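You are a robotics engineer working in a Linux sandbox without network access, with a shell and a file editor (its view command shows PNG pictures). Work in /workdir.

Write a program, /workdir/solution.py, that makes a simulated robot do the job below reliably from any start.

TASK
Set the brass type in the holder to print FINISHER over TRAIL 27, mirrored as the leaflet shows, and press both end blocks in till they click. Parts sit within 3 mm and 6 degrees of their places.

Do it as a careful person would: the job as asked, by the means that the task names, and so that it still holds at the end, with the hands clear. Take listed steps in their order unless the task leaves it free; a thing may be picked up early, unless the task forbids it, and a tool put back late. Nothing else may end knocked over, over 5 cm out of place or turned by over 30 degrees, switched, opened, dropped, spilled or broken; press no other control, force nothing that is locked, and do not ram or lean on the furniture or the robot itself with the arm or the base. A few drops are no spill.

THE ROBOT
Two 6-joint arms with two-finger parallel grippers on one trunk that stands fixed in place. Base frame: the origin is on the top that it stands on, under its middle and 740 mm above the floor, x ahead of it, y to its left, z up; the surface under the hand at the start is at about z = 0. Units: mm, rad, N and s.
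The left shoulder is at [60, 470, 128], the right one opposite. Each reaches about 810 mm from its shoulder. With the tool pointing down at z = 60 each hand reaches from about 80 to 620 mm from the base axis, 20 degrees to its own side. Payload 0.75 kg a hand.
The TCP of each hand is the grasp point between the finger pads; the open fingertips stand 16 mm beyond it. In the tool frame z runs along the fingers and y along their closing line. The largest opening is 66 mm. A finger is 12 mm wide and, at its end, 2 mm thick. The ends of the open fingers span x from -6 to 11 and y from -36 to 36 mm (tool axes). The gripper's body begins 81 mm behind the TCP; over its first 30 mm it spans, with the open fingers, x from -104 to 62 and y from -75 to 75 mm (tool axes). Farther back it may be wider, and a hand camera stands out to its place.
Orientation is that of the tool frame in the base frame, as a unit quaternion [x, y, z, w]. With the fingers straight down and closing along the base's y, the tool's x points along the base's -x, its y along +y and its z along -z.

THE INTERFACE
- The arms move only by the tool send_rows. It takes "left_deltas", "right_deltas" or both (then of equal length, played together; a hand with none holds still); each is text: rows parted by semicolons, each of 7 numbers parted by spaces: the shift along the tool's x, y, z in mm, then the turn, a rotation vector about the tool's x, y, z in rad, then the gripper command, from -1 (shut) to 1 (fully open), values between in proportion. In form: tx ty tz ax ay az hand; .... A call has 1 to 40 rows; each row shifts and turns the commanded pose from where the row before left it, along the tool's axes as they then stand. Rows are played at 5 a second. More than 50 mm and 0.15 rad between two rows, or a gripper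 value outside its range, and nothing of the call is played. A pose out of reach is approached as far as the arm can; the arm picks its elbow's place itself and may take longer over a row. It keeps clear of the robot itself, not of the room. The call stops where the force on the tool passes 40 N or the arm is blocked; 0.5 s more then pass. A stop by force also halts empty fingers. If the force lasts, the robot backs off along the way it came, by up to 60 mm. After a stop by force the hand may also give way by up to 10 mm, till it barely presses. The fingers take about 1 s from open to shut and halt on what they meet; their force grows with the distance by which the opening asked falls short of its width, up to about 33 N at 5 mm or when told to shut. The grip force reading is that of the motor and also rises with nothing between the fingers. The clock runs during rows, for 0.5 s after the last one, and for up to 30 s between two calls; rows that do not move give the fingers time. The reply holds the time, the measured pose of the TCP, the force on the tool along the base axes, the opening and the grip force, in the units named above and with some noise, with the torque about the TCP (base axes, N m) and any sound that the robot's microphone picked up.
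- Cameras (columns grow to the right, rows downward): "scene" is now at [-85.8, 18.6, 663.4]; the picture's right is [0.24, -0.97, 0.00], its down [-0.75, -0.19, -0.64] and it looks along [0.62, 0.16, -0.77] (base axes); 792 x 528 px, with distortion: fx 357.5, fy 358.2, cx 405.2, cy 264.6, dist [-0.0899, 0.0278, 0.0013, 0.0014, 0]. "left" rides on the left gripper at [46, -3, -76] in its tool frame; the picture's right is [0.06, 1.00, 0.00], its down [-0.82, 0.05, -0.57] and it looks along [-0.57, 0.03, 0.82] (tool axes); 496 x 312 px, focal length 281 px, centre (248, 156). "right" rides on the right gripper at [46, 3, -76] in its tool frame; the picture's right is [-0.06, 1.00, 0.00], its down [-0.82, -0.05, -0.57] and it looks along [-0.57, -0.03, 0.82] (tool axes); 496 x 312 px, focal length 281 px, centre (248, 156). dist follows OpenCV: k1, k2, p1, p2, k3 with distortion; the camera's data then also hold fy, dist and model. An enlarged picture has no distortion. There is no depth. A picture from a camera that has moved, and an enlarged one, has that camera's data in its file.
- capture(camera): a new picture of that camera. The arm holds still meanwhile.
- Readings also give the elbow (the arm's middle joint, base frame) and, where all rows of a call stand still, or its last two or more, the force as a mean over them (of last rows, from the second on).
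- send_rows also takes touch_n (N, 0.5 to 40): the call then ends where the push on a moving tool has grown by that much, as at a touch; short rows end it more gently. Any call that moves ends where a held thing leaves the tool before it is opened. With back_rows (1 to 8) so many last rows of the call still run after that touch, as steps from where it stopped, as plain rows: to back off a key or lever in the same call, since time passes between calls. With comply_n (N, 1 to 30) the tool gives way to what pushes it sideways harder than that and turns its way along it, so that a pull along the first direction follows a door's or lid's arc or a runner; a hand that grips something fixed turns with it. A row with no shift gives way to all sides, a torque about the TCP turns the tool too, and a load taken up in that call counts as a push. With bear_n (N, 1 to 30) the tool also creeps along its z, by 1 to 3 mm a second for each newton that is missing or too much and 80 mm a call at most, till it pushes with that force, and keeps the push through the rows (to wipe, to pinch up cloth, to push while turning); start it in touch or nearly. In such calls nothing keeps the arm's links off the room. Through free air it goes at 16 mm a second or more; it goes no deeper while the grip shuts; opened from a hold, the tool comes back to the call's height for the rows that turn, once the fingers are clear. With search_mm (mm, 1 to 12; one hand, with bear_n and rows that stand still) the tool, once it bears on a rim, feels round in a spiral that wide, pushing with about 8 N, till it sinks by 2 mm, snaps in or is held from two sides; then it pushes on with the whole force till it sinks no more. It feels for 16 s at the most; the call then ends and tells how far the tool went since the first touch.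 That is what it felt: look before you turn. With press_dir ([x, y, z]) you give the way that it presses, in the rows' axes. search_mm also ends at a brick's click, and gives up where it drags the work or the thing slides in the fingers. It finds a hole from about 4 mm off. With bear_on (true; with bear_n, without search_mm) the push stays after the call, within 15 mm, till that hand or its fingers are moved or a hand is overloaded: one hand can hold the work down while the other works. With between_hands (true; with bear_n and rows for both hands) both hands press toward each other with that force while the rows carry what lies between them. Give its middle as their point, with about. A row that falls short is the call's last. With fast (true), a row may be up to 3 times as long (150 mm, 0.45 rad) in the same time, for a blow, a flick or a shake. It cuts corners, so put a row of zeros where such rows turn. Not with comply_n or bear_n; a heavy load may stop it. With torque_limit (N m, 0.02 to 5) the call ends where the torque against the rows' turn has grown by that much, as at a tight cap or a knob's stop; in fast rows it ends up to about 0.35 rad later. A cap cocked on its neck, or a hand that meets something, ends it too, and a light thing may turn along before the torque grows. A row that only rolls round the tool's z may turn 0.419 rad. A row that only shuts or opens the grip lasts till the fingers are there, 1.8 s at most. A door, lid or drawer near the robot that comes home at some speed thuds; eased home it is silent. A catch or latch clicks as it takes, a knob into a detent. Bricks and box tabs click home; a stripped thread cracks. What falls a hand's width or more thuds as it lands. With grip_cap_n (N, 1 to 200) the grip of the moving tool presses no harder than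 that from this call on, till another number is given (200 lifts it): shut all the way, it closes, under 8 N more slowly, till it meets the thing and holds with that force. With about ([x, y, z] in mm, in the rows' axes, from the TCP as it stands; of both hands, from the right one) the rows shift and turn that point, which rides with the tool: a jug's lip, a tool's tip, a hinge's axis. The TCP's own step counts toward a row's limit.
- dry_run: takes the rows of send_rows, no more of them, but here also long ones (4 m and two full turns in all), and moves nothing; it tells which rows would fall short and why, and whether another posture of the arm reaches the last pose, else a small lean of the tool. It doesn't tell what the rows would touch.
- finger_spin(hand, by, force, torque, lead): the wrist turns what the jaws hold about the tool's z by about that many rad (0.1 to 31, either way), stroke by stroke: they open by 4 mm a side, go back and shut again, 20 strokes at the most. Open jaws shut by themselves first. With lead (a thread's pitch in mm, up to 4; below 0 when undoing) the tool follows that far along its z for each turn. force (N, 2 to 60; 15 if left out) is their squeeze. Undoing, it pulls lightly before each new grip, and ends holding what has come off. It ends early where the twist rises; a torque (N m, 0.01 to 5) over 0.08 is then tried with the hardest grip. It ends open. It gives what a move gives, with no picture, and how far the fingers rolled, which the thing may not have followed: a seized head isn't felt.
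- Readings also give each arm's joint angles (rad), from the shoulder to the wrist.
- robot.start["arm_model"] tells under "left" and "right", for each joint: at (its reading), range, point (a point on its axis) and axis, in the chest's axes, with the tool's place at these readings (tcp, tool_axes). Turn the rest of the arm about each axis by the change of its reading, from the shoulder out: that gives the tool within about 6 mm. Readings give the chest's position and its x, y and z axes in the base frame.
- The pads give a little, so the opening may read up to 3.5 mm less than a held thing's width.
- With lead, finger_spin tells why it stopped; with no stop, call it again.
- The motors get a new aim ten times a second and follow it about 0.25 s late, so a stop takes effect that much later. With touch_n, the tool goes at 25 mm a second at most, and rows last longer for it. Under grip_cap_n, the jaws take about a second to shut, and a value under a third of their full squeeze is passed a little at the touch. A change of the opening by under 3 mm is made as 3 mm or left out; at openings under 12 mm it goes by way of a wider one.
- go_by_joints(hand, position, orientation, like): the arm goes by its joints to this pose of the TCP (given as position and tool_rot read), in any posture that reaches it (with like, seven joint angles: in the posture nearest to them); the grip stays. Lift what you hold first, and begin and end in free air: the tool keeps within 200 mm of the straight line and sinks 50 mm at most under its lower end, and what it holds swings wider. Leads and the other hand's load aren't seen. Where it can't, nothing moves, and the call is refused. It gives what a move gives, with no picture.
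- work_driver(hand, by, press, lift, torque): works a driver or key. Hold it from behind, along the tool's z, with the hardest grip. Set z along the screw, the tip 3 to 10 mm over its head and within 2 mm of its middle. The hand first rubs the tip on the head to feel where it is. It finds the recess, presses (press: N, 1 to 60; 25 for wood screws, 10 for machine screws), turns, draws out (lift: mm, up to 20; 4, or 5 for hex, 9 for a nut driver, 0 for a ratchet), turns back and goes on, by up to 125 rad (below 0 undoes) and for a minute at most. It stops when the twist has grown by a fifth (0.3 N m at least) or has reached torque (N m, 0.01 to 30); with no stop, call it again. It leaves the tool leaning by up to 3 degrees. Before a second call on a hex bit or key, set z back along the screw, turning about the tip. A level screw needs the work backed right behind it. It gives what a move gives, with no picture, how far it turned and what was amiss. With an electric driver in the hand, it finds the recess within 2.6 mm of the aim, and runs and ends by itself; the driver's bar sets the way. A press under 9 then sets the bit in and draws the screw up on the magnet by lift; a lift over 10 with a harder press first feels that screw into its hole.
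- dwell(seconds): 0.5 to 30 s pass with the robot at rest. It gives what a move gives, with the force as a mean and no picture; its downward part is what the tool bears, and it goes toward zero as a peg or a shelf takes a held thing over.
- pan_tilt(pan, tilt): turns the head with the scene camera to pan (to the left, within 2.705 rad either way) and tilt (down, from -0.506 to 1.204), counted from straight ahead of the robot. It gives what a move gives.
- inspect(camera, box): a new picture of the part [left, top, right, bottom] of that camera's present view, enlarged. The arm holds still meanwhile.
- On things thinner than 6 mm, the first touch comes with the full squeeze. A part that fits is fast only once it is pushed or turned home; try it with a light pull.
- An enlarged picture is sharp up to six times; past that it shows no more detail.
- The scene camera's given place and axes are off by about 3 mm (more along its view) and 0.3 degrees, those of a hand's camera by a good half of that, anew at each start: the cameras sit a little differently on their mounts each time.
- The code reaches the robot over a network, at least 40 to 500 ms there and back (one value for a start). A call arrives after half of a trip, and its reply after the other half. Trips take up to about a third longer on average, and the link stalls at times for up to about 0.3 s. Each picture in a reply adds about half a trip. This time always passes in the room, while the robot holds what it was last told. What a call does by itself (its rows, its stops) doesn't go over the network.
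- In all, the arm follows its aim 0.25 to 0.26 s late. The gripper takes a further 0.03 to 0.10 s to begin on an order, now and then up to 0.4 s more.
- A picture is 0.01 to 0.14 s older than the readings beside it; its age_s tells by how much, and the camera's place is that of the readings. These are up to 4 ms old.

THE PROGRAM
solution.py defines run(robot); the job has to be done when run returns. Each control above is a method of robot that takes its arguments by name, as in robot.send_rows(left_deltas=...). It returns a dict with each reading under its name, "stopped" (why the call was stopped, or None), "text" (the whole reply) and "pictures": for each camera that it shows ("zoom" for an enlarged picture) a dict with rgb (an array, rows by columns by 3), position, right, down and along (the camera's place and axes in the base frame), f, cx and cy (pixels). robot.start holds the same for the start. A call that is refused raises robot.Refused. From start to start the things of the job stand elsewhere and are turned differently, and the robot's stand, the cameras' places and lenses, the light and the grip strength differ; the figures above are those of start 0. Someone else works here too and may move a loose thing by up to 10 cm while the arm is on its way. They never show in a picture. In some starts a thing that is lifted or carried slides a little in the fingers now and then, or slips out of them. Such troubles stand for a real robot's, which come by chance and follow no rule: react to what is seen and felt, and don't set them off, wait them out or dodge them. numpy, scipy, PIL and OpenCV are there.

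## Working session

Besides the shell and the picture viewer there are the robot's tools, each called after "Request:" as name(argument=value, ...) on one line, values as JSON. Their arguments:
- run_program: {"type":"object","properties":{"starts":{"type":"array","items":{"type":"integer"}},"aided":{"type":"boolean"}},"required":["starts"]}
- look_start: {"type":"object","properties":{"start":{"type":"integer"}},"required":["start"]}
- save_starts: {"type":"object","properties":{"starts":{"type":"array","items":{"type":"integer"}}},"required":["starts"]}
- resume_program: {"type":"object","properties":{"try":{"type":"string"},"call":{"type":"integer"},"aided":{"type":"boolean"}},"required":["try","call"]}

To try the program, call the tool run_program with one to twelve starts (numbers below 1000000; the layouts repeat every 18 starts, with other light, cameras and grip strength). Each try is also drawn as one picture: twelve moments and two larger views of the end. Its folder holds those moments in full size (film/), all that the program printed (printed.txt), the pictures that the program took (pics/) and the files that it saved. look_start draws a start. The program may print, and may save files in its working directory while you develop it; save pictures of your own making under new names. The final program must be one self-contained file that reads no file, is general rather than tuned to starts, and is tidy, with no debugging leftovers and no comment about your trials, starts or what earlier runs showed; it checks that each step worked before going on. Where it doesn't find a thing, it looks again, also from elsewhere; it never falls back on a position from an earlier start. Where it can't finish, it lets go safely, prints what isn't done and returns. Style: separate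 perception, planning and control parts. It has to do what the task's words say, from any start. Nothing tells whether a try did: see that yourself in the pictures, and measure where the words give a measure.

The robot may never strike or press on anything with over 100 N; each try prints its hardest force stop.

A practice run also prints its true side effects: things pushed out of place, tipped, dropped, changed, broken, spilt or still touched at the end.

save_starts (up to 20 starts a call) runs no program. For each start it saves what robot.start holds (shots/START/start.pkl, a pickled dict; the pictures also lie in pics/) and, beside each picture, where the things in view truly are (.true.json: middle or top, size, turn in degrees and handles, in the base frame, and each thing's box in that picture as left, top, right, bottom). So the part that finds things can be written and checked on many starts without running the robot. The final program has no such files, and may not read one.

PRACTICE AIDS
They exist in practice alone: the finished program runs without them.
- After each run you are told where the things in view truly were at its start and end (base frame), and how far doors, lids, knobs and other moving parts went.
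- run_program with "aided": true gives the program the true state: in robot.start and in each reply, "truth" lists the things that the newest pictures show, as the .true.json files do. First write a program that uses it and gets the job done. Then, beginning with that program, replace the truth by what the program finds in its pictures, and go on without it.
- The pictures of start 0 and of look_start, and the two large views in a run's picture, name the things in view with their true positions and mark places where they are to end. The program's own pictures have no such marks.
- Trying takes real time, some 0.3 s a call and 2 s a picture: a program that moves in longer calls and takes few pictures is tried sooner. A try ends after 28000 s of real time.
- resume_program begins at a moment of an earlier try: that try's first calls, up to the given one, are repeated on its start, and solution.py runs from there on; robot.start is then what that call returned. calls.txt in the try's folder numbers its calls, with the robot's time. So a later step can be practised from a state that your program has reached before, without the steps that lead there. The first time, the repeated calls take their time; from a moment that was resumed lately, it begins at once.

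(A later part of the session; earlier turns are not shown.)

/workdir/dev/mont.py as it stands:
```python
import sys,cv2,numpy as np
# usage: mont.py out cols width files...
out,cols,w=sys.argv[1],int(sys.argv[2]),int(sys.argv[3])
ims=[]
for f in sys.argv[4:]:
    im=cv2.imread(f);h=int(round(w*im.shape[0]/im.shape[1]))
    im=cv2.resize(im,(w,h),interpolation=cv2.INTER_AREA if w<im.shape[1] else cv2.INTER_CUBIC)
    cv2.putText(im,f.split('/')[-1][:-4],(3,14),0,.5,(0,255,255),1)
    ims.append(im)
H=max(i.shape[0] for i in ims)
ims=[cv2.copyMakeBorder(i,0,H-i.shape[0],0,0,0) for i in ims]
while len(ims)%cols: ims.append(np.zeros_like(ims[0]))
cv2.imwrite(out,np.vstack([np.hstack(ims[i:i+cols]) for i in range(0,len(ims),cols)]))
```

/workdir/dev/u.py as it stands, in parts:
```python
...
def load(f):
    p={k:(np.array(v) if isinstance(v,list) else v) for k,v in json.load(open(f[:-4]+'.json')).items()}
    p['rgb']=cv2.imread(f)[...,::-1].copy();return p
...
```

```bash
        """Finds the hand's errors for the first time, from high over the holder or a tray."""
        arm = self.arm
        for thing in sorted([self.table.holder] + self.table.trays, key=lambda pose: norm(pose[:3, 3] - arm.chain.shoulder)):
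            toward = (thing[:3, 3] - arm.chain.shoulder) * (1, 1, 0)
            place = arm.chain.shoulder + unit(toward) * np.clip(norm(toward) - 20, 250, 520)
            for height in (120, 90):
                self.travel(at_height(level_pose(place, np.arctan2(toward[1], toward[0])) @ FINGERS_DOWN, height))
                self.look()
            if self.located:
                self.oriented = True
                return
        raise Setback(f"the {arm.side} hand's camera does not find the holder or a tray")

    def sight(self, piece, reach):
        """The pose of a loose piece as the hand's camera sees it."""
        seen = confirm(self.look(piece), piece, reach, 1.5)
        if seen is None:
            raise Setback(f"{label(piece.name)} is not where it was")
        piece.pose = seen.pose
        return seen.pose

    def take(self, move):
        arm, piece = self.arm, move.piece
        if not self.oriented:
            self.orient()
        arm.opening = move.opening
        self.travel(at_height(piece.pose @ move.grip, CARRY_HEIGHT))
        arm.settle(raised(self.sight(piece, 9) @ move.grip, 16), (1.5, 1.5, 3))
        arm.settle(self.sight(piece, 3) @ move.grip, (1.2, 1.0, 1.0))
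        seat = inverse(arm.tips) @ piece.pose
        arm.set_opening(0.0)
        if abs(arm.width + 1.5 - abs(move.grip[:3, 1]) @ piece.size) > 3:
            raise Setback(f"the fingers did not close on {label(piece.name)}")
        slip = difference(seat @ move.grip, np.eye(4))
        self.held, self.seat = piece, make_pose(slip[:3] * (1, 0, 1), slip[3:] * (0, 1, 0)) @ inverse(move.grip)
        self.table.loose.remove(piece)
        self.rise()
        self.look()

    def holding_at(self, pose):
        """The pose of the tips that has the held piece in this pose."""
        return pose @ inverse(self.seat)

    def release(self, opening):
        """Lets go, lifts the hand and checks that the piece stands where it was left."""
        piece, self.held = self.held, None
        pose = self.arm.tips @ self.seat
        piece.pose = level_pose(np.r_[pose[:2, 3], self.table.ground(pose[:3, 3])], yaw_of(pose))
        self.table.loose.append(piece)
        self.arm.set_opening(opening)
        self.rise()
        self.sight(piece, 4)

    def put_down(self, move):
        self.travel(at_height(self.holding_at(move.goal), CARRY_HEIGHT))
        self.arm.glide(self.holding_at(raised(move.goal, 7)))
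        self.look()
        self.arm.glide(self.holding_at(raised(move.goal, -1)), SLOW, touching=True)
        self.release(move.opening)

    def offset_from(self, slot):
        """Where the held piece's foot is from a slot, along the holder's axes."""
        return ((self.arm.tips @ self.seat)[:3, 3] - slot[:3, 3]) @ self.table.holder[:3, :3]

    def beside(self, slot, offset):
        """The pose of the tips that has the held piece's foot at this offset from a slot."""
        return self.holding_at(make_pose(self.table.holder[:3, :3] @ offset) @ slot)

    def set_type(self, move, slack):
        """Lowers the held type into its channel short of its slot and slides it up to the line."""
        arm, slot, back = self.arm, move.goal, -slack - SETTING_GAP
        self.travel(at_height(self.beside(slot, (back, 0, 0)), CARRY_HEIGHT))
        self.look()
        for _ in range(6):
            arm.glide(self.beside(slot, (back, 0, 12)), 3 * SLOW)
            self.look()
            arm.settle(self.beside(slot, (back, 0, 11)), (1.2, 0.6, 2))
            arm.glide(self.beside(slot, (back, 0, 2)), SLOW, touching=True)
            self.look()
            if self.offset_from(slot)[2] < 5:
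                break
        else:
            raise Setback(f"{label(self.held.name)} does not enter the channel")
        for push in (1.0, 2.0, 3.0, 4.0):
            arm.glide(self.beside(slot, (push, 0, 0.5)), SLOW, touching=True)
            self.look()
            if self.offset_from(slot)[0] > -0.7:
                break
        self.release(30.0)


class Job:
    def __init__(self, robot):
        self.surveyor = Surveyor(robot)
        self.workers = {side: Worker(robot, side) for side in ("left", "right")}
        self.hands = {side: worker.arm.hand for side, worker in self.workers.items()}
        self.table = None

    def survey(self):
        for worker in self.workers.values():
            worker.park()
            if self.table is None:
                worker.arm.hand.calibrate_mount(View(worker.arm.robot.inspect(camera=worker.arm.side, box=[0, 0, 496, 312])["pictures"]["zoom"]), worker.arm.width)
        self.table = table = self.surveyor.survey(self.table.pieces if self.table else ())
        for line, text in enumerate(LINES):
            for index, name in enumerate(text + BLOCK):
                slot = slot_pose(table, line, index)
                found = [piece for piece in table.loose if piece.name == name and norm(piece.pose[:3, 3] - slot[:3, 3]) < 6]
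                if not found:
                    break
                table.loose.remove(found[0])
                table.lines[line].append(found[0])
        for worker in self.workers.values():
            worker.table = table

    def worker(self, side):
        for other, worker in self.workers.items():
            if other != side:
                worker.park()
        return self.workers[side]

    def fetch(self, name, slot):
        """Has the setter take a piece of this name, by way of a bare spot if need be. Gives its move."""
        setter = min(self.hands, key=lambda side: norm(self.hands[side].chain.shoulder - self.table.holder[:3, 3]))
        pieces = sorted((piece for piece in self.table.loose if piece.name == name),
                        key=lambda piece: norm(piece.middle - self.hands[setter].chain.shoulder))
        if not pieces:
            raise Setback(f"{label(name)} is not in sight")
        for _ in range(3):
            move = plan_setting({setter: self.hands[setter]}, self.table, pieces[0], slot)
            if move is not None:
                self.worker(setter).take(move)
                return move
            move = plan_relay(self.hands, setter, self.table, pieces[0], slot)
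            if move is None:
                break
            self.worker(move.side).take(move)
            self.workers[move.side].put_down(move)
        raise Setback(f"{label(name)} cannot be reached")

    def set_line(self, line):
        pieces = self.table.lines[line]
        for index in range(len(pieces), len(LINES[line])):
            slack = -apply(inverse(slot_pose(self.table, line, index - 1)), pieces[-1].middle)[0] if pieces else 0.0
            move = self.fetch(LINES[line][index], slot_pose(self.table, line, index))
            self.workers[move.side].set_type(move, max(slack, 0.0))
            self.table.loose.remove(move.piece)
            pieces.append(move.piece)


def run(robot):
    job = Job(robot)
    for _ in range(4):
        try:
            job.survey()
            for line in range(len(LINES)):
                job.set_line(line)
            return
        except Setback as setback:
            print(setback)
            if any(worker.held for worker in job.workers.values()):
                return
E
cat > dev/wrap.py <<'E'
"dev wrapper: records replies, traces skills"
import sol,pickle,time,traceback,sys,numpy as np,functools,gzip
from sol import *
np.set_printoptions(precision=1,suppress=True,linewidth=200)
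class S: n=0;t=0;f=None;data=[];job=None
def log(*a): print('%4d %6.1f'%(S.n,S.t),*a,file=S.f,flush=True)
class Rec:
    def __init__(s,robot):
        s.r=robot;s.start=robot.start;s.Refused=robot.Refused;s.f=open('replies.pkl','wb');pickle.dump(robot.start,s.f)
    def __getattr__(s,k):
        def call(**kw):
            try: r=getattr(s.r,k)(**kw)
            except s.Refused as e: pickle.dump((k,kw,str(e)),s.f);log('REFUSED',k,e);raise
            S.n+=1;S.t=r.get('t',S.t);c=dict(r);c['pictures']={n:{a:b for a,b in p.items() if a!='rgb'} for n,p in r.get('pictures',{}).items()}
            pickle.dump((k,kw,c),s.f);s.f.flush();note(k,r);return r
        return call
def note(k,r):
    if k not in('inspect','capture'):
        x=[l for l in r['text'].split('\n') if not l.startswith(('t:','left_','right_','chest','head pan'))]
        if x or r.get('stopped'): log('TEXT',k,r.get('stopped'),x)
def patch(o,name,after=None,before=None):
    f=getattr(o,name)
    @functools.wraps(f)
    def g(*a,**k):
        b=before(*a,**k) if before else None
        r=f(*a,**k)
        if after: after(r,b,*a,**k)
        return r
    setattr(o,name,g)
U=np.array([1,1,1,1/DEG,1/DEG,1/DEG])
def six(T): return difference(T,np.eye(4))*U
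exec(open('/workdir/dev/hooks.py').read())
def main(robot,fn=None,rec=True):
    S.f=open('trace.txt' if rec else '/tmp/trace.txt','w');t=time.process_time()
    try: (fn or sol.run)(Rec(robot) if rec else robot)
    except Exception: traceback.print_exc(file=S.f);print(traceback.format_exc()[-400:])
    log('cpu',time.process_time()-t)
    if rec: pickle.dump(S.data,open('data.pkl','wb'))
E
cat > dev/hooks.py <<'E'
def _g(r,b,arm,goal,speed=FAST,touching=False,**k):
    log('  glide',arm.side[0],goal[:3,3],'miss',six(inverse(goal)@arm.tips),'F',np.array(arm.reply[arm.side+'_contact_force']),'T' if touching else '')
patch(sol.Arm,'glide',_g)
patch(sol.Friction,'learn',before=lambda s,loads,ways,lags:S.data.append(('fr',id(s),S.n,loads,ways,lags,s.lag(loads,ways))))
patch(sol.Arm,'set_opening',lambda r,b,arm,o:log('  grip',o,'w',arm.width,'f',arm.reply[arm.side+'_grasp_force']))
patch(sol.Arm,'jump',lambda r,b,arm,goal:log('  jump',arm.side[0],six(inverse(goal)@arm.tips)))
patch(sol,'fit_landmarks',lambda f,b,*a:log('    loc n%d s%.2f'%(f.seen,f.support),f.offset*U,'sd',np.sqrt(np.diag(f.covariance))*U))
patch(sol,'fit_held',lambda r,b,v,n,t,s:log('    held',None if r is None else six(r@make_pose(UP*GRIP_HEIGHT)@FINGERS_DOWN),'n%d s%.2f'%(S.fit.seen,S.fit.support)))
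patch(sol,'fit_model',lambda f,b,*a,**k:setattr(S,'fit',f))
patch(sol,'glyph_likeness',lambda f,b,*a,**k:setattr(S,'lk',f));S.lk=0
def _c(r,b,v,p,*a,**k):
    if v.focal<500 or r is None: log('    confirm',repr(p.name),None if r is None else six(inverse(p.pose)@r.pose),'s%.2f l%.2f'%(S.fit.support,S.lk))
patch(sol,'confirm',_c)
patch(sol.Surveyor,'survey',lambda t,b,*a:log('SURVEY',t.holder[:2,3],'leaf',None if t.leaflet is None else t.leaflet[:3,3],'trays',len(t.trays),'bare',len(t.bare),len(t.loose),' '.join('%r(%.0f,%.0f,%.0f)'%(p.name,*p.pose[:2,3],yaw_of(p.pose)/DEG) for p in t.loose)))
for _n in ('take','put_down','set_type'):
    patch(sol.Worker,_n,before=lambda w,m,*a,_n=_n:log(_n.upper(),m.side,repr(m.piece.name),m.piece.pose[:3,3],'->',m.goal[:3,3],'grip',six(m.grip@FINGERS_DOWN)[3:],m.opening))
patch(sol.Worker,'offset_from',lambda r,b,*a:log('   offset',r))
patch(sol.Setback,'__init__',before=lambda s,*a:log('SETBACK',*a))
patch(sol.Job,'__init__',before=lambda s,*a:setattr(S,'job',s))
E
cat > solution.py <<'E'
import sys; sys.path.insert(0,'/workdir/dev')
import wrap
def run(robot):
    wrap.main(robot)
E
sh dev/build.sh; cd dev; python3 -c "import wrap"
```

```text
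(no output)
```

Request:
run_program(starts=[0,16], aided=true)

```text
start 0: the program ran to its end; ended at 113 s after 83 calls; force stops 1, the hardest at 44 N; side effects: type is still touched; type is still touched; picture: runs/009_start0/film.png
truly, at the start (base frame, mm): letter f type middle [255.0, -38.0, 18.0], turned -72.0 degrees; letter i type middle [406.0, 462.0, 18.0], turned -92.0 degrees; letter n type middle [354.0, 419.0, 18.0], turned -92.0 degrees; letter i type middle [221.0, -96.0, 18.0], turned -72.0 degrees; letter s type middle [316.0, -65.0, 18.0], turned -72.0 degrees; letter h type middle [454.0, 415.0, 18.0], turned -92.0 degrees; letter e type middle [283.0, -123.0, 18.0], turned -72.0 degrees; letter r type middle [402.0, 372.0, 18.0], turned -92.0 degrees; letter t type middle [353.0, 374.0, 18.0], turned -92.0 degrees; letter r type middle [302.0, -22.0, 18.0], turned -72.0 degrees; letter a type middle [456.0, 460.0, 18.0], turned -92.0 degrees; letter i type middle [235.0, -139.0, 18.0], turned -72.0 degrees; letter l type middle [404.0, 417.0, 18.0], turned -92.0 degrees; blank space type middle [269.0, -80.0, 17.0], turned -72.0 degrees; figure two type middle [452.0, 370.0, 18.0], turned -92.0 degrees; figure seven type middle [207.0, -53.0, 18.0], turned -72.0 degrees
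truly, at the end (base frame, mm): letter f type middle [357.0, 107.0, 34.0], turned -90.0 degrees; letter i type middle [357.0, 122.0, 34.0], turned 90.0 degrees; letter n type middle [354.0, 419.0, 18.0], turned -92.0 degrees; letter i type middle [221.0, -96.0, 18.0], turned -72.0 degrees; letter s type middle [316.0, -65.0, 18.0], turned -72.0 degrees; letter h type middle [454.0, 415.0, 18.0], turned -92.0 degrees; letter e type middle [283.0, -123.0, 18.0], turned -72.0 degrees; letter r type middle [402.0, 372.0, 18.0], turned -92.0 degrees; letter t type middle [353.0, 374.0, 18.0], turned -92.0 degrees; letter r type middle [302.0, -22.0, 18.0], turned -72.0 degrees; letter a type middle [456.0, 460.0, 18.0], turned -92.0 degrees; letter i type middle [235.0, -139.0, 18.0], turned -72.0 degrees; letter l type middle [404.0, 417.0, 18.0], turned -92.0 degrees; blank space type middle [269.0, -80.0, 17.0], turned -72.0 degrees; figure two type middle [452.0, 370.0, 18.0], turned -92.0 degrees; figure seven type middle [207.0, -53.0, 18.0], turned -72.0 degrees
the F is not where it was
the left arm was stopped: stopped in row 8 (left hand): the force on the tool passed its limit at 44 N (the readings are from after the stop); the commanded pose is now the measured one

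start 16: the program ran to its end; ended at 72 s after 46 calls; force stops 0; side effects: type is still touched; picture: runs/009_start16/film.png
truly, at the start (base frame, mm): letter f type middle [141.0, -179.0, 18.0], turned -110.0 degrees; letter i type middle [210.0, 292.0, 18.0], turned -85.0 degrees; letter n type middle [164.0, 243.0, 18.0], turned -85.0 degrees; letter i type middle [78.0, -204.0, 18.0], turned -110.0 degrees; letter s type middle [172.0, -238.0, 18.0], turned -110.0 degrees; letter h type middle [263.0, 251.0, 18.0], turned -85.0 degrees; letter e type middle [110.0, -263.0, 18.0], turned -110.0 degrees; letter r type middle [217.0, 202.0, 18.0], turned -85.0 degrees; letter t type middle [167.0, 198.0, 18.0], turned -85.0 degrees; letter r type middle [188.0, -196.0, 18.0], turned -110.0 degrees; letter a type middle [259.0, 296.0, 18.0], turned -85.0 degrees; letter i type middle [63.0, -246.0, 18.0], turned -110.0 degrees; letter l type middle [213.0, 247.0, 18.0], turned -85.0 degrees; blank space type middle [125.0, -221.0, 17.0], turned -110.0 degrees; figure two type middle [267.0, 206.0, 18.0], turned -85.0 degrees; figure seven type middle [94.0, -162.0, 18.0], turned -110.0 degrees
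truly, at the end (base frame, mm): letter f type middle [258.0, -40.0, 69.0], turned -90.0 degrees; letter i type middle [210.0, 292.0, 18.0], turned -85.0 degrees; letter n type middle [164.0, 243.0, 18.0], turned -85.0 degrees; letter i type middle [78.0, -204.0, 18.0], turned -110.0 degrees; letter s type middle [172.0, -238.0, 18.0], turned -110.0 degrees; letter h type middle [263.0, 251.0, 18.0], turned -85.0 degrees; letter e type middle [110.0, -263.0, 18.0], turned -110.0 degrees; letter r type middle [217.0, 202.0, 18.0], turned -85.0 degrees; letter t type middle [167.0, 198.0, 18.0], turned -85.0 degrees; letter r type middle [188.0, -196.0, 18.0], turned -110.0 degrees; letter a type middle [259.0, 296.0, 18.0], turned -85.0 degrees; letter i type middle [63.0, -246.0, 18.0], turned -110.0 degrees; letter l type middle [213.0, 247.0, 18.0], turned -85.0 degrees; blank space type middle [125.0, -221.0, 17.0], turned -110.0 degrees; figure two type middle [267.0, 206.0, 18.0], turned -85.0 degrees; figure seven type middle [94.0, -162.0, 18.0], turned -110.0 degrees
the F has slipped
```

```bash
cd /workdir/runs && sed 's/  */ /g;s/\[ /[/g;s/ sd .*//' 009_start0/trace.txt | cut -c1-420; echo; sed 's/  */ /g;s/\[ /[/g;s/ sd .*//' 009_start16/trace.txt | grep -v glide | cut -c1-420
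```

```text
 1 1.3 jump l [-2.1 -0.6 5.3 0.4 1.3 0.1]
 3 2.6 jump r [-4.2 -0.4 5.7 -0. 1.1 -0.1]
 11 2.6 SURVEY [332.6 172.2] leaf [587.7 211.8 119.2] trays 2 bare 371 20 'H'(454,417,-92) '2'(452,372,-92) 'L'(404,419,-92) 'R'(402,374,-92) 'T'(353,376,-92) 'R'(305,-20,-71) 'F'(257,-36,-72) '#'(465,90,157) '#'(184,261,24) 'A'(455,462,-92) 'I'(406,464,88) '5'(356,466,-93) 'N'(354,421,88) 'P'(333,-106,-72) 'S'(319,-63,-71) 'E'(286,-121,-72) ' '(272,-79,-71) 'I'(239,-138,109) 'I'(224,-95,-71) '7'(210,-52,-71)
 11 2.6 TAKE left 'F' [257.2 -36.2 6. ] -> [360.1 109.6 20. ] grip [0. -0. 0.] 36.0
 12 12.0 TEXT send_rows None ["left joints allow a turn about the tool's z of: [2.967, -2.967]"]
 12 12.0 glide l [383.7 423.3 120. ] miss [0.4 0.3 5.5 0.1 1. -0.2] F [-13.2 2.7 -2.8] 
 13 12.0 loc n233 s0.95 [0.2 -0.3 0.3 0.8 1.2 -1.1]
 14 15.1 TEXT send_rows None ["left joints allow a turn about the tool's z of: [2.967, -2.967]"]
 14 15.1 glide l [383.7 423.3 90. ] miss [1.2 0.4 0.6 -0. 0.1 -0.4] F [1.8 1.7 7.2] 
 15 15.1 loc n227 s0.95 [0.1 -0.1 0.2 0.2 0. 0.1]
 16 22.2 TEXT send_rows None ["left joints allow a turn about the tool's z of: [2.967, -2.967]"]
 16 22.2 glide l [257.2 -36.2 68. ] miss [0.7 -0.7 -2.5 -0. -0. 0.3] F [-10.1 27.1 -4.9] 
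 17 22.2 loc n119 s0.84 [-0.4 1.9 0.4 -0.2 -0.1 -0. ]
 17 22.2 confirm 'F' [0.2 -0. -0.4 -0. -0. 0. ] s0.93 l0.99
 18 25.4 TEXT send_rows None ["left joints allow a turn about the tool's z of: [2.967, -2.967]"]
 18 25.4 glide l [257.2 -36.4 33.6] miss [0.4 -0.1 -0.6 -0. 0. -0. ] F [1.9 -4.7 5.9] 
 19 25.4 loc n108 s0.81 [0.1 0.2 -0.2 -0. -0. -0. ]
 19 25.4 confirm 'F' [0.2 0. -0.1 -0. -0. 0.2] s0.78 l0.95
 20 27.4 TEXT send_rows None ["left joints allow a turn about the tool's z of: [2.967, -2.967]"]
 20 27.4 glide l [257.3 -36.6 17.5] miss [0.1 0. -0.3 0. -0.1 0.1] F [2.7 -5.2 6.1] 
 21 28.6 TEXT send_rows None ["left joints allow a turn about the tool's z of: [2.967, -2.967]"]
 21 28.6 grip 0.0 w 18.9 f 32.7
 22 30.7 TEXT send_rows None ["left joints allow a turn about the tool's z of: [2.967, -2.967]"]
 22 30.7 glide l [257.3 -36.6 68. ] miss [1.5 -0. 2.4 -0. 0.5 -0.1] F [-0.9 2.8 -9.1] 
 23 30.7 held [-5.1 0.1 1.2 -0.1 -22.6 0.2] n39 s0.85
 23 30.7 loc n113 s0.90 [0. 0. 0. -0.1 -0.1 0. ]
 23 30.7 SET_TYPE left 'F' [260. -44.3 53.3] -> [360.1 109.6 20. ] grip [0. -0. 0.] 36.0
 24 34.9 TEXT send_rows None ["left joints allow a turn about the tool's z of: [2.443, -3.665]"]
 24 34.9 glide l [359.9 117.4 68. ] miss [0.8 -1.6 3.5 0.4 0.5 -0.1] F [-7.4 9.6 0.3] 
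 25 34.9 held [-0. -0. -1.3 -0. -1.1 -0. ] n65 s0.83
 25 34.9 loc n118 s0.92 [-0. -0.4 2.6 0.1 0.2 0.2]
 26 37.2 TEXT send_rows None ["left joints allow a turn about the tool's z of: [2.269, -3.665]"]
 26 37.2 glide l [360.1 113.2 42.7] miss [-0.6 -0.9 0.1 0.1 0. -0.1] F [13.6 -16.9 -1.6] 
 27 37.2 held [-4.8 0.1 0.4 0. -23.1 0. ] n39 s0.90
 27 37.2 loc n107 s0.95 [-0.7 -0. 1. 0.3 0.3 0.3]
 28 39.1 TEXT send_rows None ["left joints allow a turn about the tool's z of: [2.443, -3.491]"]
 28 39.1 glide l [360. 117.4 45.2] miss [-0.4 -0.4 -0.9 0.1 -0. -0.1] F [-13.6 19.9 -2.9] 
 29 40.9 TEXT send_rows None ["left joints allow a turn about the tool's z of: [2.443, -3.491]"]
 29 40.9 glide l [360. 117.4 36.2] miss [-1.1 -0.2 -0.2 0.1 -0.2 0.1] F [2.6 -4.7 6.3] T
 30 40.9 held [-4.5 0. -2.5 0. -26.7 0.1] n39 s1.00
 30 40.9 loc n101 s0.90 [-0.2 0.1 0.8 -0.1 0. -0.1]
 30 40.9 offset [-0.8 -0.1 3.7]
 31 42.5 TEXT send_rows None ["left joints allow a turn about the tool's z of: [2.443, -3.491]"]
 31 42.5 glide l [360.1 113.7 32.3] miss [0.2 -0.5 -0.5 0. -0.1 0.2] F [-13.4 21.8 -0.8] T
 32 42.5 held [1.5 -0.1 -4.2 0.3 -3.6 -0. ] n53 s0.74
 32 42.5 loc n99 s0.90 [0. 0.1 0.3 -0.1 -0. 0. ]
 32 42.5 offset [-8. -0.7 5.9]
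 33 44.7 TEXT send_rows None ["left joints allow a turn about the tool's z of: [2.269, -3.665]"]
 33 44.7 glide l [360.3 106.4 28.2] miss [2.3 -0.6 -3.8 0. 0.2 0.1] F [9.5 -12.3 2.9] T
 34 44.7 held [3.1 -0.1 -6.3 0.3 -0.8 -0.1] n72 s0.81
 34 44.7 loc n100 s0.93 [-0.1 -0.2 0.7 0.1 0.2 0.1]
 34 44.7 offset [-2.3 -0.4 5.9]
 35 46.5 TEXT send_rows None ["left joints allow a turn about the tool's z of: [2.269, -3.665]"]
 35 46.5 glide l [360.3 103.6 26.2] miss [5.2 -0.1 -5.2 0. 0.5 -0. ] F [6.5 -7.2 6.2] T
 36 46.5 held [3.2 -0.1 -6.6 0.3 -1.2 -0.1] n72 s0.78
 36 46.5 loc n103 s0.94 [0.2 -0.1 0.3 0. -0. 0.1]
 36 46.5 offset [-2.3 -0.4 5.8]
 37 48.5 TEXT send_rows None ["left joints allow a turn about the tool's z of: [2.269, -3.665]"]
 37 48.5 glide l [360.3 102.5 25.8] miss [6.3 -0.5 -5.5 0.4 0.6 0. ] F [-19.9 29.6 8.5] T
 38 48.5 held [3.1 -0.1 -6.4 0.3 -0.9 -0.1] n72 s0.82
 38 48.5 loc n103 s0.94 [-0.1 0. 0.2 0. 0. 0. ]
 38 48.5 offset [-2.2 -0.5 5.7]
 39 50.5 TEXT send_rows None ["left joints allow a turn about the tool's z of: [2.269, -3.665]"]
 39 50.5 grip 30.0 w 29.8 f 0.0
 40 52.3 TEXT send_rows None ["left joints allow a turn about the tool's z of: [2.269, -3.665]"]
 40 52.3 glide l [359.6 109. 68. ] miss [1.3 -0.3 -0.3 -0.1 -0.1 -0.2] F [-1.2 2.6 -9.3] 
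 41 52.3 loc n174 s0.99 [0. 0. 0.2 0.1 -0.1 -0. ]
 41 52.3 confirm 'F' None s0.60 l0.29
 41 52.3 SETBACK the F is not where it was
 42 59.3 TEXT send_rows None ["left joints allow a turn about the tool's z of: [2.793, -3.316]"]
 42 59.3 glide l [300.1 539.9 200. ] miss [-1.2 -0.6 -2.2 0. 0.1 0.1] F [-6.1 -2.6 -3.6] 
 43 60.2 jump l [-0.4 -0.5 -0.2 0.1 0.3 0.1]
 49 60.2 SURVEY [332.6 172.2] leaf [590.6 215.9 119.2] trays 2 bare 370 20 'H'(454,417,-92) '2'(452,372,-92) 'L'(404,419,-92) 'R'(403,374,-92) 'T'(353,376,-92) 'R'(305,-20,-71) '#'(465,90,157) '#'(184,261,24) 'F'(360,110,-90) 'A'(455,462,-92) 'I'(406,464,88) '5'(356,466,-92) 'N'(354,421,88) 'P'(333,-106,-72) 'S'(319,-63,-71) 'E'(286,-121,-72) ' '(272,-79,-72) 'I'(239,-138,109) 'I'(224,-95,-71) '7'(210,-52,-71)
 49 60.2 TAKE left 'I' [405.8 464.1 6. ] -> [360. 124.6 20. ] grip [0. -0. 0.] 36.0
 50 67.7 TEXT send_rows None ["left joints allow a turn about the tool's z of: [4.538, -1.396]"]
 50 67.7 glide l [405.8 464.1 68. ] miss [0.7 -1.3 -1.2 0.4 -0.1 0. ] F [-14.1 1.3 -1.3] 
 51 67.7 loc n85 s0.88 [0.5 -1.1 -1. -0.2 -0.2 0. ]
 51 67.7 confirm 'I' [0.1 0.2 -0.6 0. -0. 0.2] s0.97 l0.99
 52 70.7 TEXT send_rows None ["left joints allow a turn about the tool's z of: [4.538, -1.396]"]
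 52 70.7 glide l [405.6 464.3 33.4] miss [-0.7 -1. -1. 0.4 0.1 -0.3] F [3.3 0. 6.8] 
 53 70.7 loc n77 s0.75 [-0.1 0.1 -0.1 -0. 0. 0.1]
 53 70.7 confirm 'I' [0.1 -0.1 -0. 0. -0. -0.1] s0.99 l0.97
 54 72.7 TEXT send_rows None ["left joints allow a turn about the tool's z of: [4.538, -1.396]"]
 54 72.7 glide l [405.7 464.3 17.4] miss [-0.1 -0.7 -1. 0.2 0.1 0.1] F [3.1 -0.5 6.3] 
 55 73.9 TEXT send_rows None ["left joints allow a turn about the tool's z of: [4.538, -1.396]"]
 55 73.9 glide l [405.7 464.3 17.4] miss [0.5 0.4 0.3 -0.1 -0.3 0.5] F [3.2 0.2 5.9] 
 56 75.1 TEXT send_rows None ["left joints allow a turn about the tool's z of: [4.538, -1.396]"]
 56 75.1 grip 0.0 w 18.9 f 32.9
 57 77.1 TEXT send_rows None ["left joints allow a turn about the tool's z of: [4.538, -1.396]"]
 57 77.1 glide l [405. 463.8 68. ] miss [-0.1 0.2 2.3 -0.1 -0. -0.1] F [-0.9 -0.1 -10.7] 
 58 77.1 held [-0.4 0. -1.3 0. -0.6 -0. ] n48 s1.00
 58 77.1 loc n77 s0.97 [-0.1 -0.2 -0.6 -0.1 -0.1 0. ]
 58 77.1 SET_TYPE left 'I' [404.8 464.5 54.9] -> [360. 124.6 20. ] grip [0. -0. 0.] 36.0
 59 85.7 TEXT send_rows None ["left joints allow a turn about the tool's z of: [2.269, -3.665]"]
 59 85.7 glide l [360. 128.7 68. ] miss [0.6 0.5 0.6 -0.1 0.3 -0.1] F [-9.1 11.1 -1. ] 
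 60 85.7 held [3.2 -0.5 -7.3 0. -2.7 0. ] n53 s0.83
 60 85.7 loc n104 s0.99 [0. -0.3 0.8 0.1 0.2 0.2]
 61 88.1 TEXT send_rows None ["left joints allow a turn about the tool's z of: [2.269, -3.665]"]
 61 88.1 glide l [360.6 125.5 36.5] miss [-0.7 0.2 -1.7 -0.2 -0.2 0.2] F [-11.9 12.4 2. ] 
 62 88.1 held [4.9 -0.2 -11.3 0.1 -4. 0.2] n54 s0.91
 62 88.1 loc n104 s0.97 [-0.2 -0.2 -0. 0.3 -0. 0. ]
 63 89.7 TEXT send_rows None ["left joints allow a turn about the tool's z of: [2.269, -3.665]"]
 63 89.7 glide l [360.3 124.2 31.4] miss [0.7 -0.7 -0.4 0.1 -0.1 -0.1] F [-9.8 12.2 0. ] 
 64 90.8 TEXT send_rows None ["left joints allow a turn about the tool's z of: [2.269, -3.665]"]
 64 90.8 glide l [360.3 124.2 31.4] miss [0.5 -0.8 -0.6 0.1 0. -0. ] F [-10.6 12.4 0.6] 
 65 91.8 TEXT send_rows None ["left joints allow a turn about the tool's z of: [2.269, -3.665]"]
 65 91.8 glide l [360.3 124.2 31.4] miss [0.3 -0.8 -0.4 0.3 0.3 0. ] F [-15.7 19.8 2. ] 
 66 92.8 TEXT send_rows None ["left joints allow a turn about the tool's z of: [2.269, -3.665]"]
 66 92.8 glide l [360.3 124.2 31.4] miss [0.4 -0.9 -0.3 0.2 0.2 0. ] F [11.2 -13.7 -0.4] 
 67 93.9 TEXT send_rows None ["left joints allow a turn about the tool's z of: [2.269, -3.665]"]
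 67 93.9 glide l [360.3 124.2 31.4] miss [0.3 -0.7 -0.5 -0. 0. 0.1] F [4. -5.2 5.4] 
 68 94.9 TEXT send_rows None ["left joints allow a turn about the tool's z of: [2.269, -3.665]"]
 68 94.9 glide l [360.3 124.2 31.4] miss [0.3 -0.7 -0.5 0. 0.1 0.1] F [-15.4 17.9 0.6] 
 69 96.1 TEXT send_rows None ["left joints allow a turn about the tool's z of: [2.269, -3.665]"]
 69 96.1 glide l [360.3 124.2 31.4] miss [0.2 -0.7 -0.6 0.1 0.1 0.3] F [-12.5 13.5 5.1] 
 70 97.1 TEXT send_rows None ["left joints allow a turn about the tool's z of: [2.269, -3.665]"]
 70 97.1 glide l [360.3 124.2 31.4] miss [0.3 -0.7 -0.6 0.1 0.1 0.3] F [-1.5 0.7 12.6] 
 71 98.9 TEXT send_rows None ["left joints allow a turn about the tool's z of: [2.269, -3.665]"]
 71 98.9 glide l [360.3 124.2 22.4] miss [0.6 -0.4 -8.7 -0.1 -0.1 0.4] F [-1.2 -0.9 24.2] T
 72 98.9 held [6.7 -0. -14.8 0.2 -4.5 0.2] n54 s0.89
 72 98.9 loc n103 s0.95 [-0.2 -0. 0.3 0.1 -0.1 -0. ]
 72 98.9 offset [-5.1 -0.1 14. ]
 73 100.3 TEXT send_rows None ["left joints allow a turn about the tool's z of: [2.269, -3.665]"]
 73 100.3 glide l [360.2 122.9 28.8] miss [1.5 -0.3 -2. 0. 0. 0.1] F [-14.9 19.4 3.7] 
 74 100.3 held [7.3 -0. -16.1 0.3 -5. 0.2] n56 s0.86
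 74 100.3 loc n102 s0.94 [-0.1 -0.1 0.1 0.1 -0.1 0. ]
 75 101.7 TEXT send_rows None ["left joints allow a turn about the tool's z of: [2.269, -3.665]"]
 75 101.7 glide l [360.2 122.5 26.4] miss [2. -0.1 -4.4 -0.1 -0.1 0.2] F [-15.6 22.9 9.6] 
 76 103.0 TEXT send_rows None ["left joints allow a turn about the tool's z of: [2.269, -3.665]"]
 76 103.0 glide l [360.2 122.5 26.4] miss [2. -0.1 -4.3 -0. 0. 0.1] F [-19.9 25.7 10.6] 
 77 104.2 TEXT send_rows None ["left joints allow a turn about the tool's z of: [2.269, -3.665]"]
 77 104.2 glide l [360.2 122.5 26.4] miss [1.8 0.1 -4.2 -0. 0. 0.1] F [-21.2 27.9 12.4] 
 78 105.4 TEXT send_rows None ["left joints allow a turn about the tool's z of: [2.269, -3.665]"]
 78 105.4 glide l [360.2 122.5 26.4] miss [1.9 0.2 -4.2 -0.1 0.1 0.1] F [-6.6 10.9 19.3] 
 79 106.6 TEXT send_rows None ["left joints allow a turn about the tool's z of: [2.269, -3.665]"]
 79 106.6 glide l [360.2 122.5 26.4] miss [1.7 0. -4.2 -0.1 0.1 0.1] F [-6.2 9.7 20.3] 
 80 107.8 TEXT send_rows None ["left joints allow a turn about the tool's z of: [2.269, -3.665]"]
 80 107.8 glide l [360.2 122.5 26.4] miss [1.9 0.2 -4.2 -0.1 0.1 0.1] F [-13.4 17.8 18.8] 
 81 109.0 TEXT send_rows None ["left joints allow a turn about the tool's z of: [2.269, -3.665]"]
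 81 109.0 glide l [360.2 122.5 26.4] miss [1.8 0.1 -4.2 -0. 0.1 0.1] F [-14.5 19.2 20.3] 
 82 110.3 TEXT send_rows None ["left joints allow a turn about the tool's z of: [2.269, -3.665]"]
 82 110.3 glide l [360.2 122.5 26.4] miss [1.6 0. -4. -0. 0.1 0.1] F [-16.3 21.9 20.5] 
 83 112.7 TEXT send_rows stopped in row 8 (left hand): the force on the tool passed its limit at 44 N (the readings are from after the stop); the commanded pose is now the measured one ["left joints allow a turn about the tool's z of: [2.269, -3.665]", 'stops so far: 1, the hardest at 44 N', 'stopped in row 8 (left hand): the force on the tool passed its limit at 44 N (the readings are from after the stop); the comma
 83 112.7 SETBACK the left arm was stopped: stopped in row 8 (left hand): the force on the tool passed its limit at 44 N (the readings are from after the stop); the commanded pose is now the measured one
 83 112.7 cpu 11.776335582

 1 1.9 jump l [-1.3 -0.1 5.5 0.3 1.5 -0.1]
 3 3.9 jump r [-1.4 1.2 4.9 0.1 1.3 -0.1]
 11 3.9 SURVEY [235.9 22.2] leaf [449.4 111.5 119.2] trays 2 bare 167 20 '#'(151,25,83) '2'(272,208,-85) 'H'(268,253,-85) 'A'(264,298,-85) 'R'(222,204,-85) 'L'(218,249,-85) 'I'(215,293,-85) 'T'(172,200,-86) 'N'(168,245,-86) '5'(165,289,-85) 'R'(193,-193,-110) 'S'(177,-236,-109) 'P'(162,-278,-110) 'F'(146,-177,-110) ' '(131,-219,-110) 'E'(115,-261,-110) '7'(99,-160,-110) 'I'(83,-202,70) 'I'(68,-244,70) '#'(105,41,173)
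 11 3.9 TAKE left 'F' [145.7 -176.5 6. ] -> [140. -20. 0.] grip [-39. 0. 175.7] 36.0
 12 14.6 TEXT send_rows None ["left joints allow a turn about the tool's z of: [2.967, -2.967]"]
 13 14.6 loc n335 s0.99 [-4.4 1.3 1. 0.2 1.6 1.2]
 14 17.4 TEXT send_rows None ["left joints allow a turn about the tool's z of: [2.967, -2.967]"]
 15 17.4 loc n335 s0.96 [-0.3 -0.3 0. -0. -0. -0.1]
 16 24.1 TEXT send_rows None ["left joints allow a turn about the tool's z of: [5.585, -0.349]"]
 17 24.1 loc n110 s0.99 [-0.1 -0.1 0. 0.7 0.2 -0.1]
 17 24.1 confirm 'F' [-0.2 0.1 -0.8 -0. -0. -0.6] s1.00 l0.94
 18 27.6 TEXT send_rows None ["left joints allow a turn about the tool's z of: [5.585, -0.524]"]
 19 27.6 loc n71 s1.00 [0.4 -0.1 0.2 0.1 0.1 -0.1]
 19 27.6 confirm 'F' [0.2 0. -0.1 -0. -0. 0.2] s1.00 l0.91
 20 29.6 TEXT send_rows None ["left joints allow a turn about the tool's z of: [5.411, -0.524]"]
 21 30.8 TEXT send_rows None ["left joints allow a turn about the tool's z of: [5.585, -0.524]"]
 22 31.8 TEXT send_rows None ["left joints allow a turn about the tool's z of: [5.585, -0.524]"]
 23 32.8 TEXT send_rows None ["left joints allow a turn about the tool's z of: [5.585, -0.524]"]
 24 34.0 TEXT send_rows None ["left joints allow a turn about the tool's z of: [5.585, -0.524]"]
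 25 35.2 TEXT send_rows None ["left joints allow a turn about the tool's z of: [5.585, -0.524]"]
 26 36.5 TEXT send_rows None ["left joints allow a turn about the tool's z of: [5.585, -0.524]"]
 26 36.5 grip 0.0 w 18.9 f 32.1
 27 38.5 TEXT send_rows None ["left joints allow a turn about the tool's z of: [5.585, -0.524]"]
 28 38.5 held [0.9 0. -1.1 -36.6 0. 176.2] n38 s1.00
 28 38.5 loc n118 s1.00 [-0. 0.1 0. -0.1 0. 0.1]
 28 38.5 PUT_DOWN left 'F' [144. -176.1 57.2] -> [140. -20. 0.] grip [-39. 0. 175.7] 36.0
 29 42.2 TEXT send_rows None ["left joints allow a turn about the tool's z of: [5.934, -0.175]"]
 30 44.2 TEXT send_rows None ["left joints allow a turn about the tool's z of: [5.934, -0.175]"]
 31 44.2 held [1.1 0. -1. -34.8 0. 176.6] n38 s1.00
 31 44.2 loc n26 s0.73 [-0.4 -0.1 -0.1 0. -0. 0. ]
 32 46.2 TEXT send_rows None ["left joints allow a turn about the tool's z of: [5.934, -0.175]"]
 33 47.2 TEXT send_rows None ["left joints allow a turn about the tool's z of: [5.934, -0.175]"]
 33 47.2 grip 36.0 w 35.8 f 0.0
 34 49.3 TEXT send_rows None ["left joints allow a turn about the tool's z of: [5.934, -0.175]"]
 35 49.3 loc n204 s0.97 [-1.2 -0.3 0.8 -0.1 -0.1 0.2]
 35 49.3 confirm 'F' [-1.7 0.9 -1.2 -0. 0. 0.1] s0.97 l0.90
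 35 49.3 TAKE left 'F' [140.5 -19.8 -1.2] -> [263.1 -40.6 20. ] grip [0. -0. 0.] 36.0
 36 52.2 TEXT send_rows None ["left joints allow a turn about the tool's z of: [5.585, -0.349]"]
 37 60.6 TEXT send_rows None ["left joints allow a turn about the tool's z of: [2.793, -3.142]"]
 38 60.6 loc n103 s0.92 [-1. -0.8 0.2 -0. -0. -0.2]
 38 60.6 confirm 'F' [0.1 -0.3 0.1 0. -0. 0.4] s0.99 l0.97
 39 63.6 TEXT send_rows None ["left joints allow a turn about the tool's z of: [2.793, -3.142]"]
 40 63.6 loc n49 s0.96 [0.1 -0. 0.1 0. 0. -0. ]
 40 63.6 confirm 'F' [0.4 -0.2 0. 0. -0. 0. ] s0.92 l0.94
 41 65.6 TEXT send_rows None ["left joints allow a turn about the tool's z of: [2.793, -3.142]"]
 42 66.8 TEXT send_rows None ["left joints allow a turn about the tool's z of: [2.793, -3.142]"]
 42 66.8 grip 0.0 w 18.9 f 31.6
 43 69.0 TEXT send_rows None ["left joints allow a turn about the tool's z of: [2.793, -3.142]"]
 44 69.0 held [0.3 0.1 0. -0.1 -3.3 -0. ] n74 s0.85
 44 69.0 loc n102 s0.89 [-0.3 -0.2 0.2 0. -0.1 -0. ]
 44 69.0 SET_TYPE left 'F' [140.2 -20.6 53.1] -> [263.1 -40.6 20. ] grip [0. -0. 0.] 36.0
 45 72.3 TEXT send_rows None ["left joints allow a turn about the tool's z of: [2.618, -3.316]"]
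 46 72.3 held None n67 s0.42
 46 72.3 SETBACK the F has slipped
 46 72.3 cpu 8.587066525
```

```bash
cd /workdir && sed -i "s/'left_','right_','chest'/'left_','right_','left joints','right joints','stop','chest'/" dev/wrap.py && python3 dev/mont.py /tmp/a.png 3 600 runs/009_start0/pics/0{19,23,27,38,41,62}_zoom.png runs/009_start16/pics/0{31,44,46}_zoom.png
cd dev; cat >> u.py <<'E'
def replies(d):
    import pickle
    f=open(f'/workdir/runs/{d}/replies.pkl','rb');st=pickle.load(f);L=[]
    try:
        while 1:L.append(pickle.load(f))
    except Exception: pass
    return st,L
E
python3 -c "
import u
seen=set()
for d in ('009_start0','009_start16'):
  st,L=u.replies(d)
  for k,kw,r in L:
    T=r.get('truth',[]);T=T['things'] if isinstance(T,dict) else T
    for t in T:
        if not t['name'].endswith(' type') and (t['name'],t['yaw']) not in seen: seen.add((t['name'],t['yaw']));print(t)
"
```

```text
[ WARN:0@0.012] global loadsave.cpp:275 findDecoder imread_('runs/009_start0/pics/019_zoom.png'): can't open/read file: check file path/integrity
Traceback (most recent call last):
  File "/workdir/dev/mont.py", line 6, in <module>
    im=cv2.imread(f);h=int(round(w*im.shape[0]/im.shape[1]))
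                                   ^^^^^^^^
AttributeError: 'NoneType' object has no attribute 'shape'
```

View /tmp/a.png

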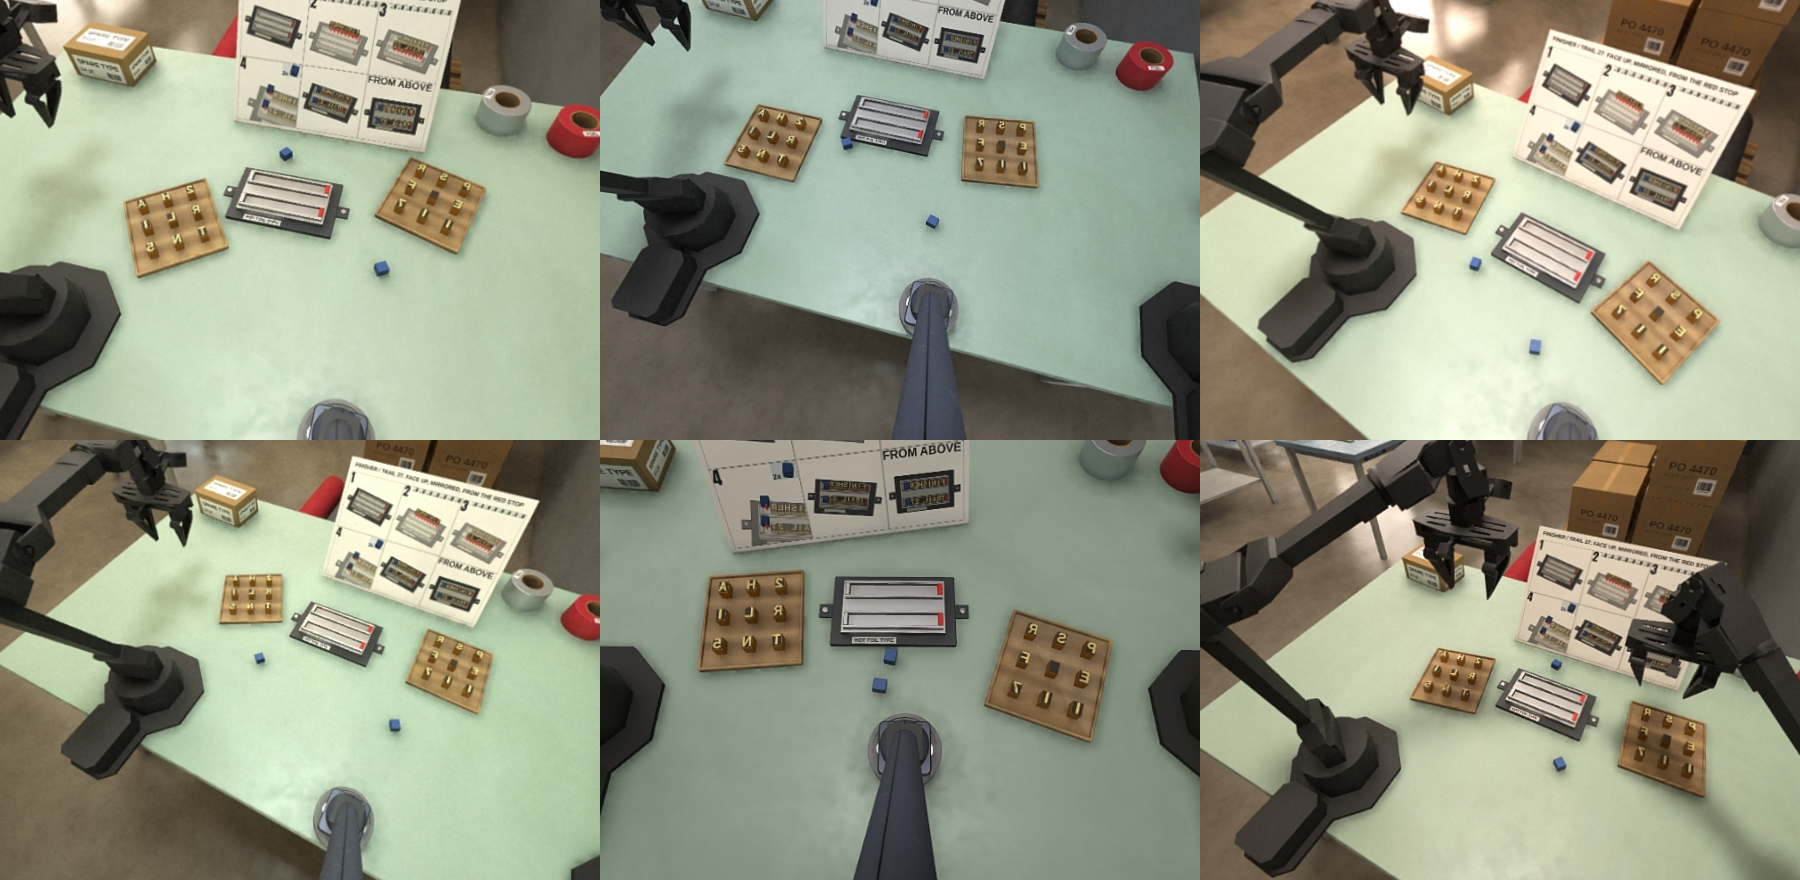

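```bash
cd /workdir && ls runs/009_start16/pics | grep png | tr '\n' ' '; cd dev; cat >> u.py <<'E'
def picfiles(d):
    "call number -> picture file"
    import glob
    st,L=replies(d);F=sorted(glob.glob(f'/workdir/runs/{d}/pics/*.png'),key=lambda f:int(f.split('/')[-1].split('_')[0]));F=[f for f in F if '/000_' not in f]
    L=[x for x in L if not isinstance(x[2],str)]
    return dict(zip([i+1 for i,x in enumerate(L) if x[0] in('inspect','capture')],F))
E
cat > pm.py <<'E'
"python3 pm.py cols width run:call,call ... [crop=l,t,r,b]"
import sys,u,cv2,numpy as np,os
cols,w=int(sys.argv[1]),int(sys.argv[2]);ims=[];crop=None
if os.path.exists('/tmp/a.png'): os.remove('/tmp/a.png')
for a in sys.argv[3:]:
    if a.startswith('crop='): crop=[int(x) for x in a[5:].split(',')];continue
    d,c=a.split(':');P=u.picfiles(d)
    for n in c.split(','):
        im=cv2.imread(P[int(n)])
        if crop: im=im[crop[1]:crop[3],crop[0]:crop[2]]
        im=cv2.resize(im,(w,ims[0].shape[0] if ims else w*im.shape[0]//im.shape[1]),interpolation=cv2.INTER_CUBIC);cv2.putText(im,d[4:]+':'+n,(3,14),0,.5,(0,255,255));ims.append(im)
while len(ims)%cols: ims.append(ims[0]*0)
cv2.imwrite('/tmp/a.png',np.vstack([np.hstack(ims[i:i+cols]) for i in range(0,len(ims),cols)]))
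E
python3 pm.py 4 400 crop=150,10,350,190 009_start0:19,23,27,38,41,62 009_start16:44,46
python3 -c "
import u
st,L=u.replies('009_start16')
for k,kw,r in L[8:11]+L[34:35]: print(kw,str(r.get('truth'))[:600])
"
```

```text
000_left.png 000_right.png 000_scene.png 002_zoom.png 004_zoom.png 005_zoom.png 006_zoom.png 007_zoom.png 008_zoom.png 009_zoom.png 010_zoom.png 012_zoom.png 015_zoom.png 017_zoom.png 020_zoom.png 022_zoom.png 033_zoom.png 037_zoom.png 042_zoom.png 046_zoom.png 048_zoom.png 053_zoom.png 056_zoom.png {'camera': 'scene', 'box': [167, 176, 365, 308]} [{'name': 'letter f type', 'centre': [141.0, -179.0, 18.0], 'size': [15.0, 20.0, 23.0], 'yaw': -110.0, 'tilt': 0, 'foot_top_z': [6.0, 29.0]}, {'name': 'letter i type', 'centre': [210.0, 292.0, 18.0], 'size': [15.0, 20.0, 23.0], 'yaw': -85.0, 'tilt': 0, 'foot_top_z': [6.0, 29.0]}, {'name': 'letter n type', 'centre': [164.0, 243.0, 18.0], 'size': [15.0, 20.0, 23.0], 'yaw': -85.0, 'tilt': 0, 'foot_top_z': [6.0, 29.0]}, {'name': 'letter i type', 'centre': [78.0, -204.0, 18.0], 'size': [15.0, 20.0, 23.0], 'yaw': -110.0, 'tilt': 0, 'foot_top_z': [6.0, 29.0]}, {'name': 'letter s type', 'centre': [172
{'camera': 'scene', 'box': [441, 225, 639, 357]} [{'name': 'letter f type', 'centre': [141.0, -179.0, 18.0], 'size': [15.0, 20.0, 23.0], 'yaw': -110.0, 'tilt': 0, 'foot_top_z': [6.0, 29.0]}, {'name': 'letter i type', 'centre': [210.0, 292.0, 18.0], 'size': [15.0, 20.0, 23.0], 'yaw': -85.0, 'tilt': 0, 'foot_top_z': [6.0, 29.0]}, {'name': 'letter n type', 'centre': [164.0, 243.0, 18.0], 'size': [15.0, 20.0, 23.0], 'yaw': -85.0, 'tilt': 0, 'foot_top_z': [6.0, 29.0]}, {'name': 'letter i type', 'centre': [78.0, -204.0, 18.0], 'size': [15.0, 20.0, 23.0], 'yaw': -110.0, 'tilt': 0, 'foot_top_z': [6.0, 29.0]}, {'name': 'letter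 s type', 'centre': [172
{'camera': 'scene', 'box': [317, 256, 449, 344]} [{'name': 'letter f type', 'centre': [141.0, -179.0, 18.0], 'size': [15.0, 20.0, 23.0], 'yaw': -110.0, 'tilt': 0, 'foot_top_z': [6.0, 29.0]}, {'name': 'letter i type', 'centre': [210.0, 292.0, 18.0], 'size': [15.0, 20.0, 23.0], 'yaw': -85.0, 'tilt': 0, 'foot_top_z': [6.0, 29.0]}, {'name': 'letter n type', 'centre': [164.0, 243.0, 18.0], 'size': [15.0, 20.0, 23.0], 'yaw': -85.0, 'tilt': 0, 'foot_top_z': [6.0, 29.0]}, {'name': 'letter i type', 'centre': [78.0, -204.0, 18.0], 'size': [15.0, 20.0, 23.0], 'yaw': -110.0, 'tilt': 0, 'foot_top_z': [6.0, 29.0]}, {'name': 'letter s type', 'centre': [172
{'camera': 'left', 'box': [0, 0, 496, 312]} [{'name': 'letter f type', 'centre': [135.0, -22.0, 12.0], 'size': [15.0, 20.0, 23.0], 'yaw': -90.0, 'tilt': 0, 'foot_top_z': [0.0, 23.0]}, {'name': 'letter i type', 'centre': [210.0, 292.0, 18.0], 'size': [15.0, 20.0, 23.0], 'yaw': -85.0, 'tilt': 0, 'foot_top_z': [6.0, 29.0]}, {'name': 'letter n type', 'centre': [164.0, 243.0, 18.0], 'size': [15.0, 20.0, 23.0], 'yaw': -85.0, 'tilt': 0, 'foot_top_z': [6.0, 29.0]}, {'name': 'letter i type', 'centre': [78.0, -204.0, 18.0], 'size': [15.0, 20.0, 23.0], 'yaw': -110.0, 'tilt': 0, 'foot_top_z': [6.0, 29.0]}, {'name': 'letter s type', 'centre': [172.0
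```

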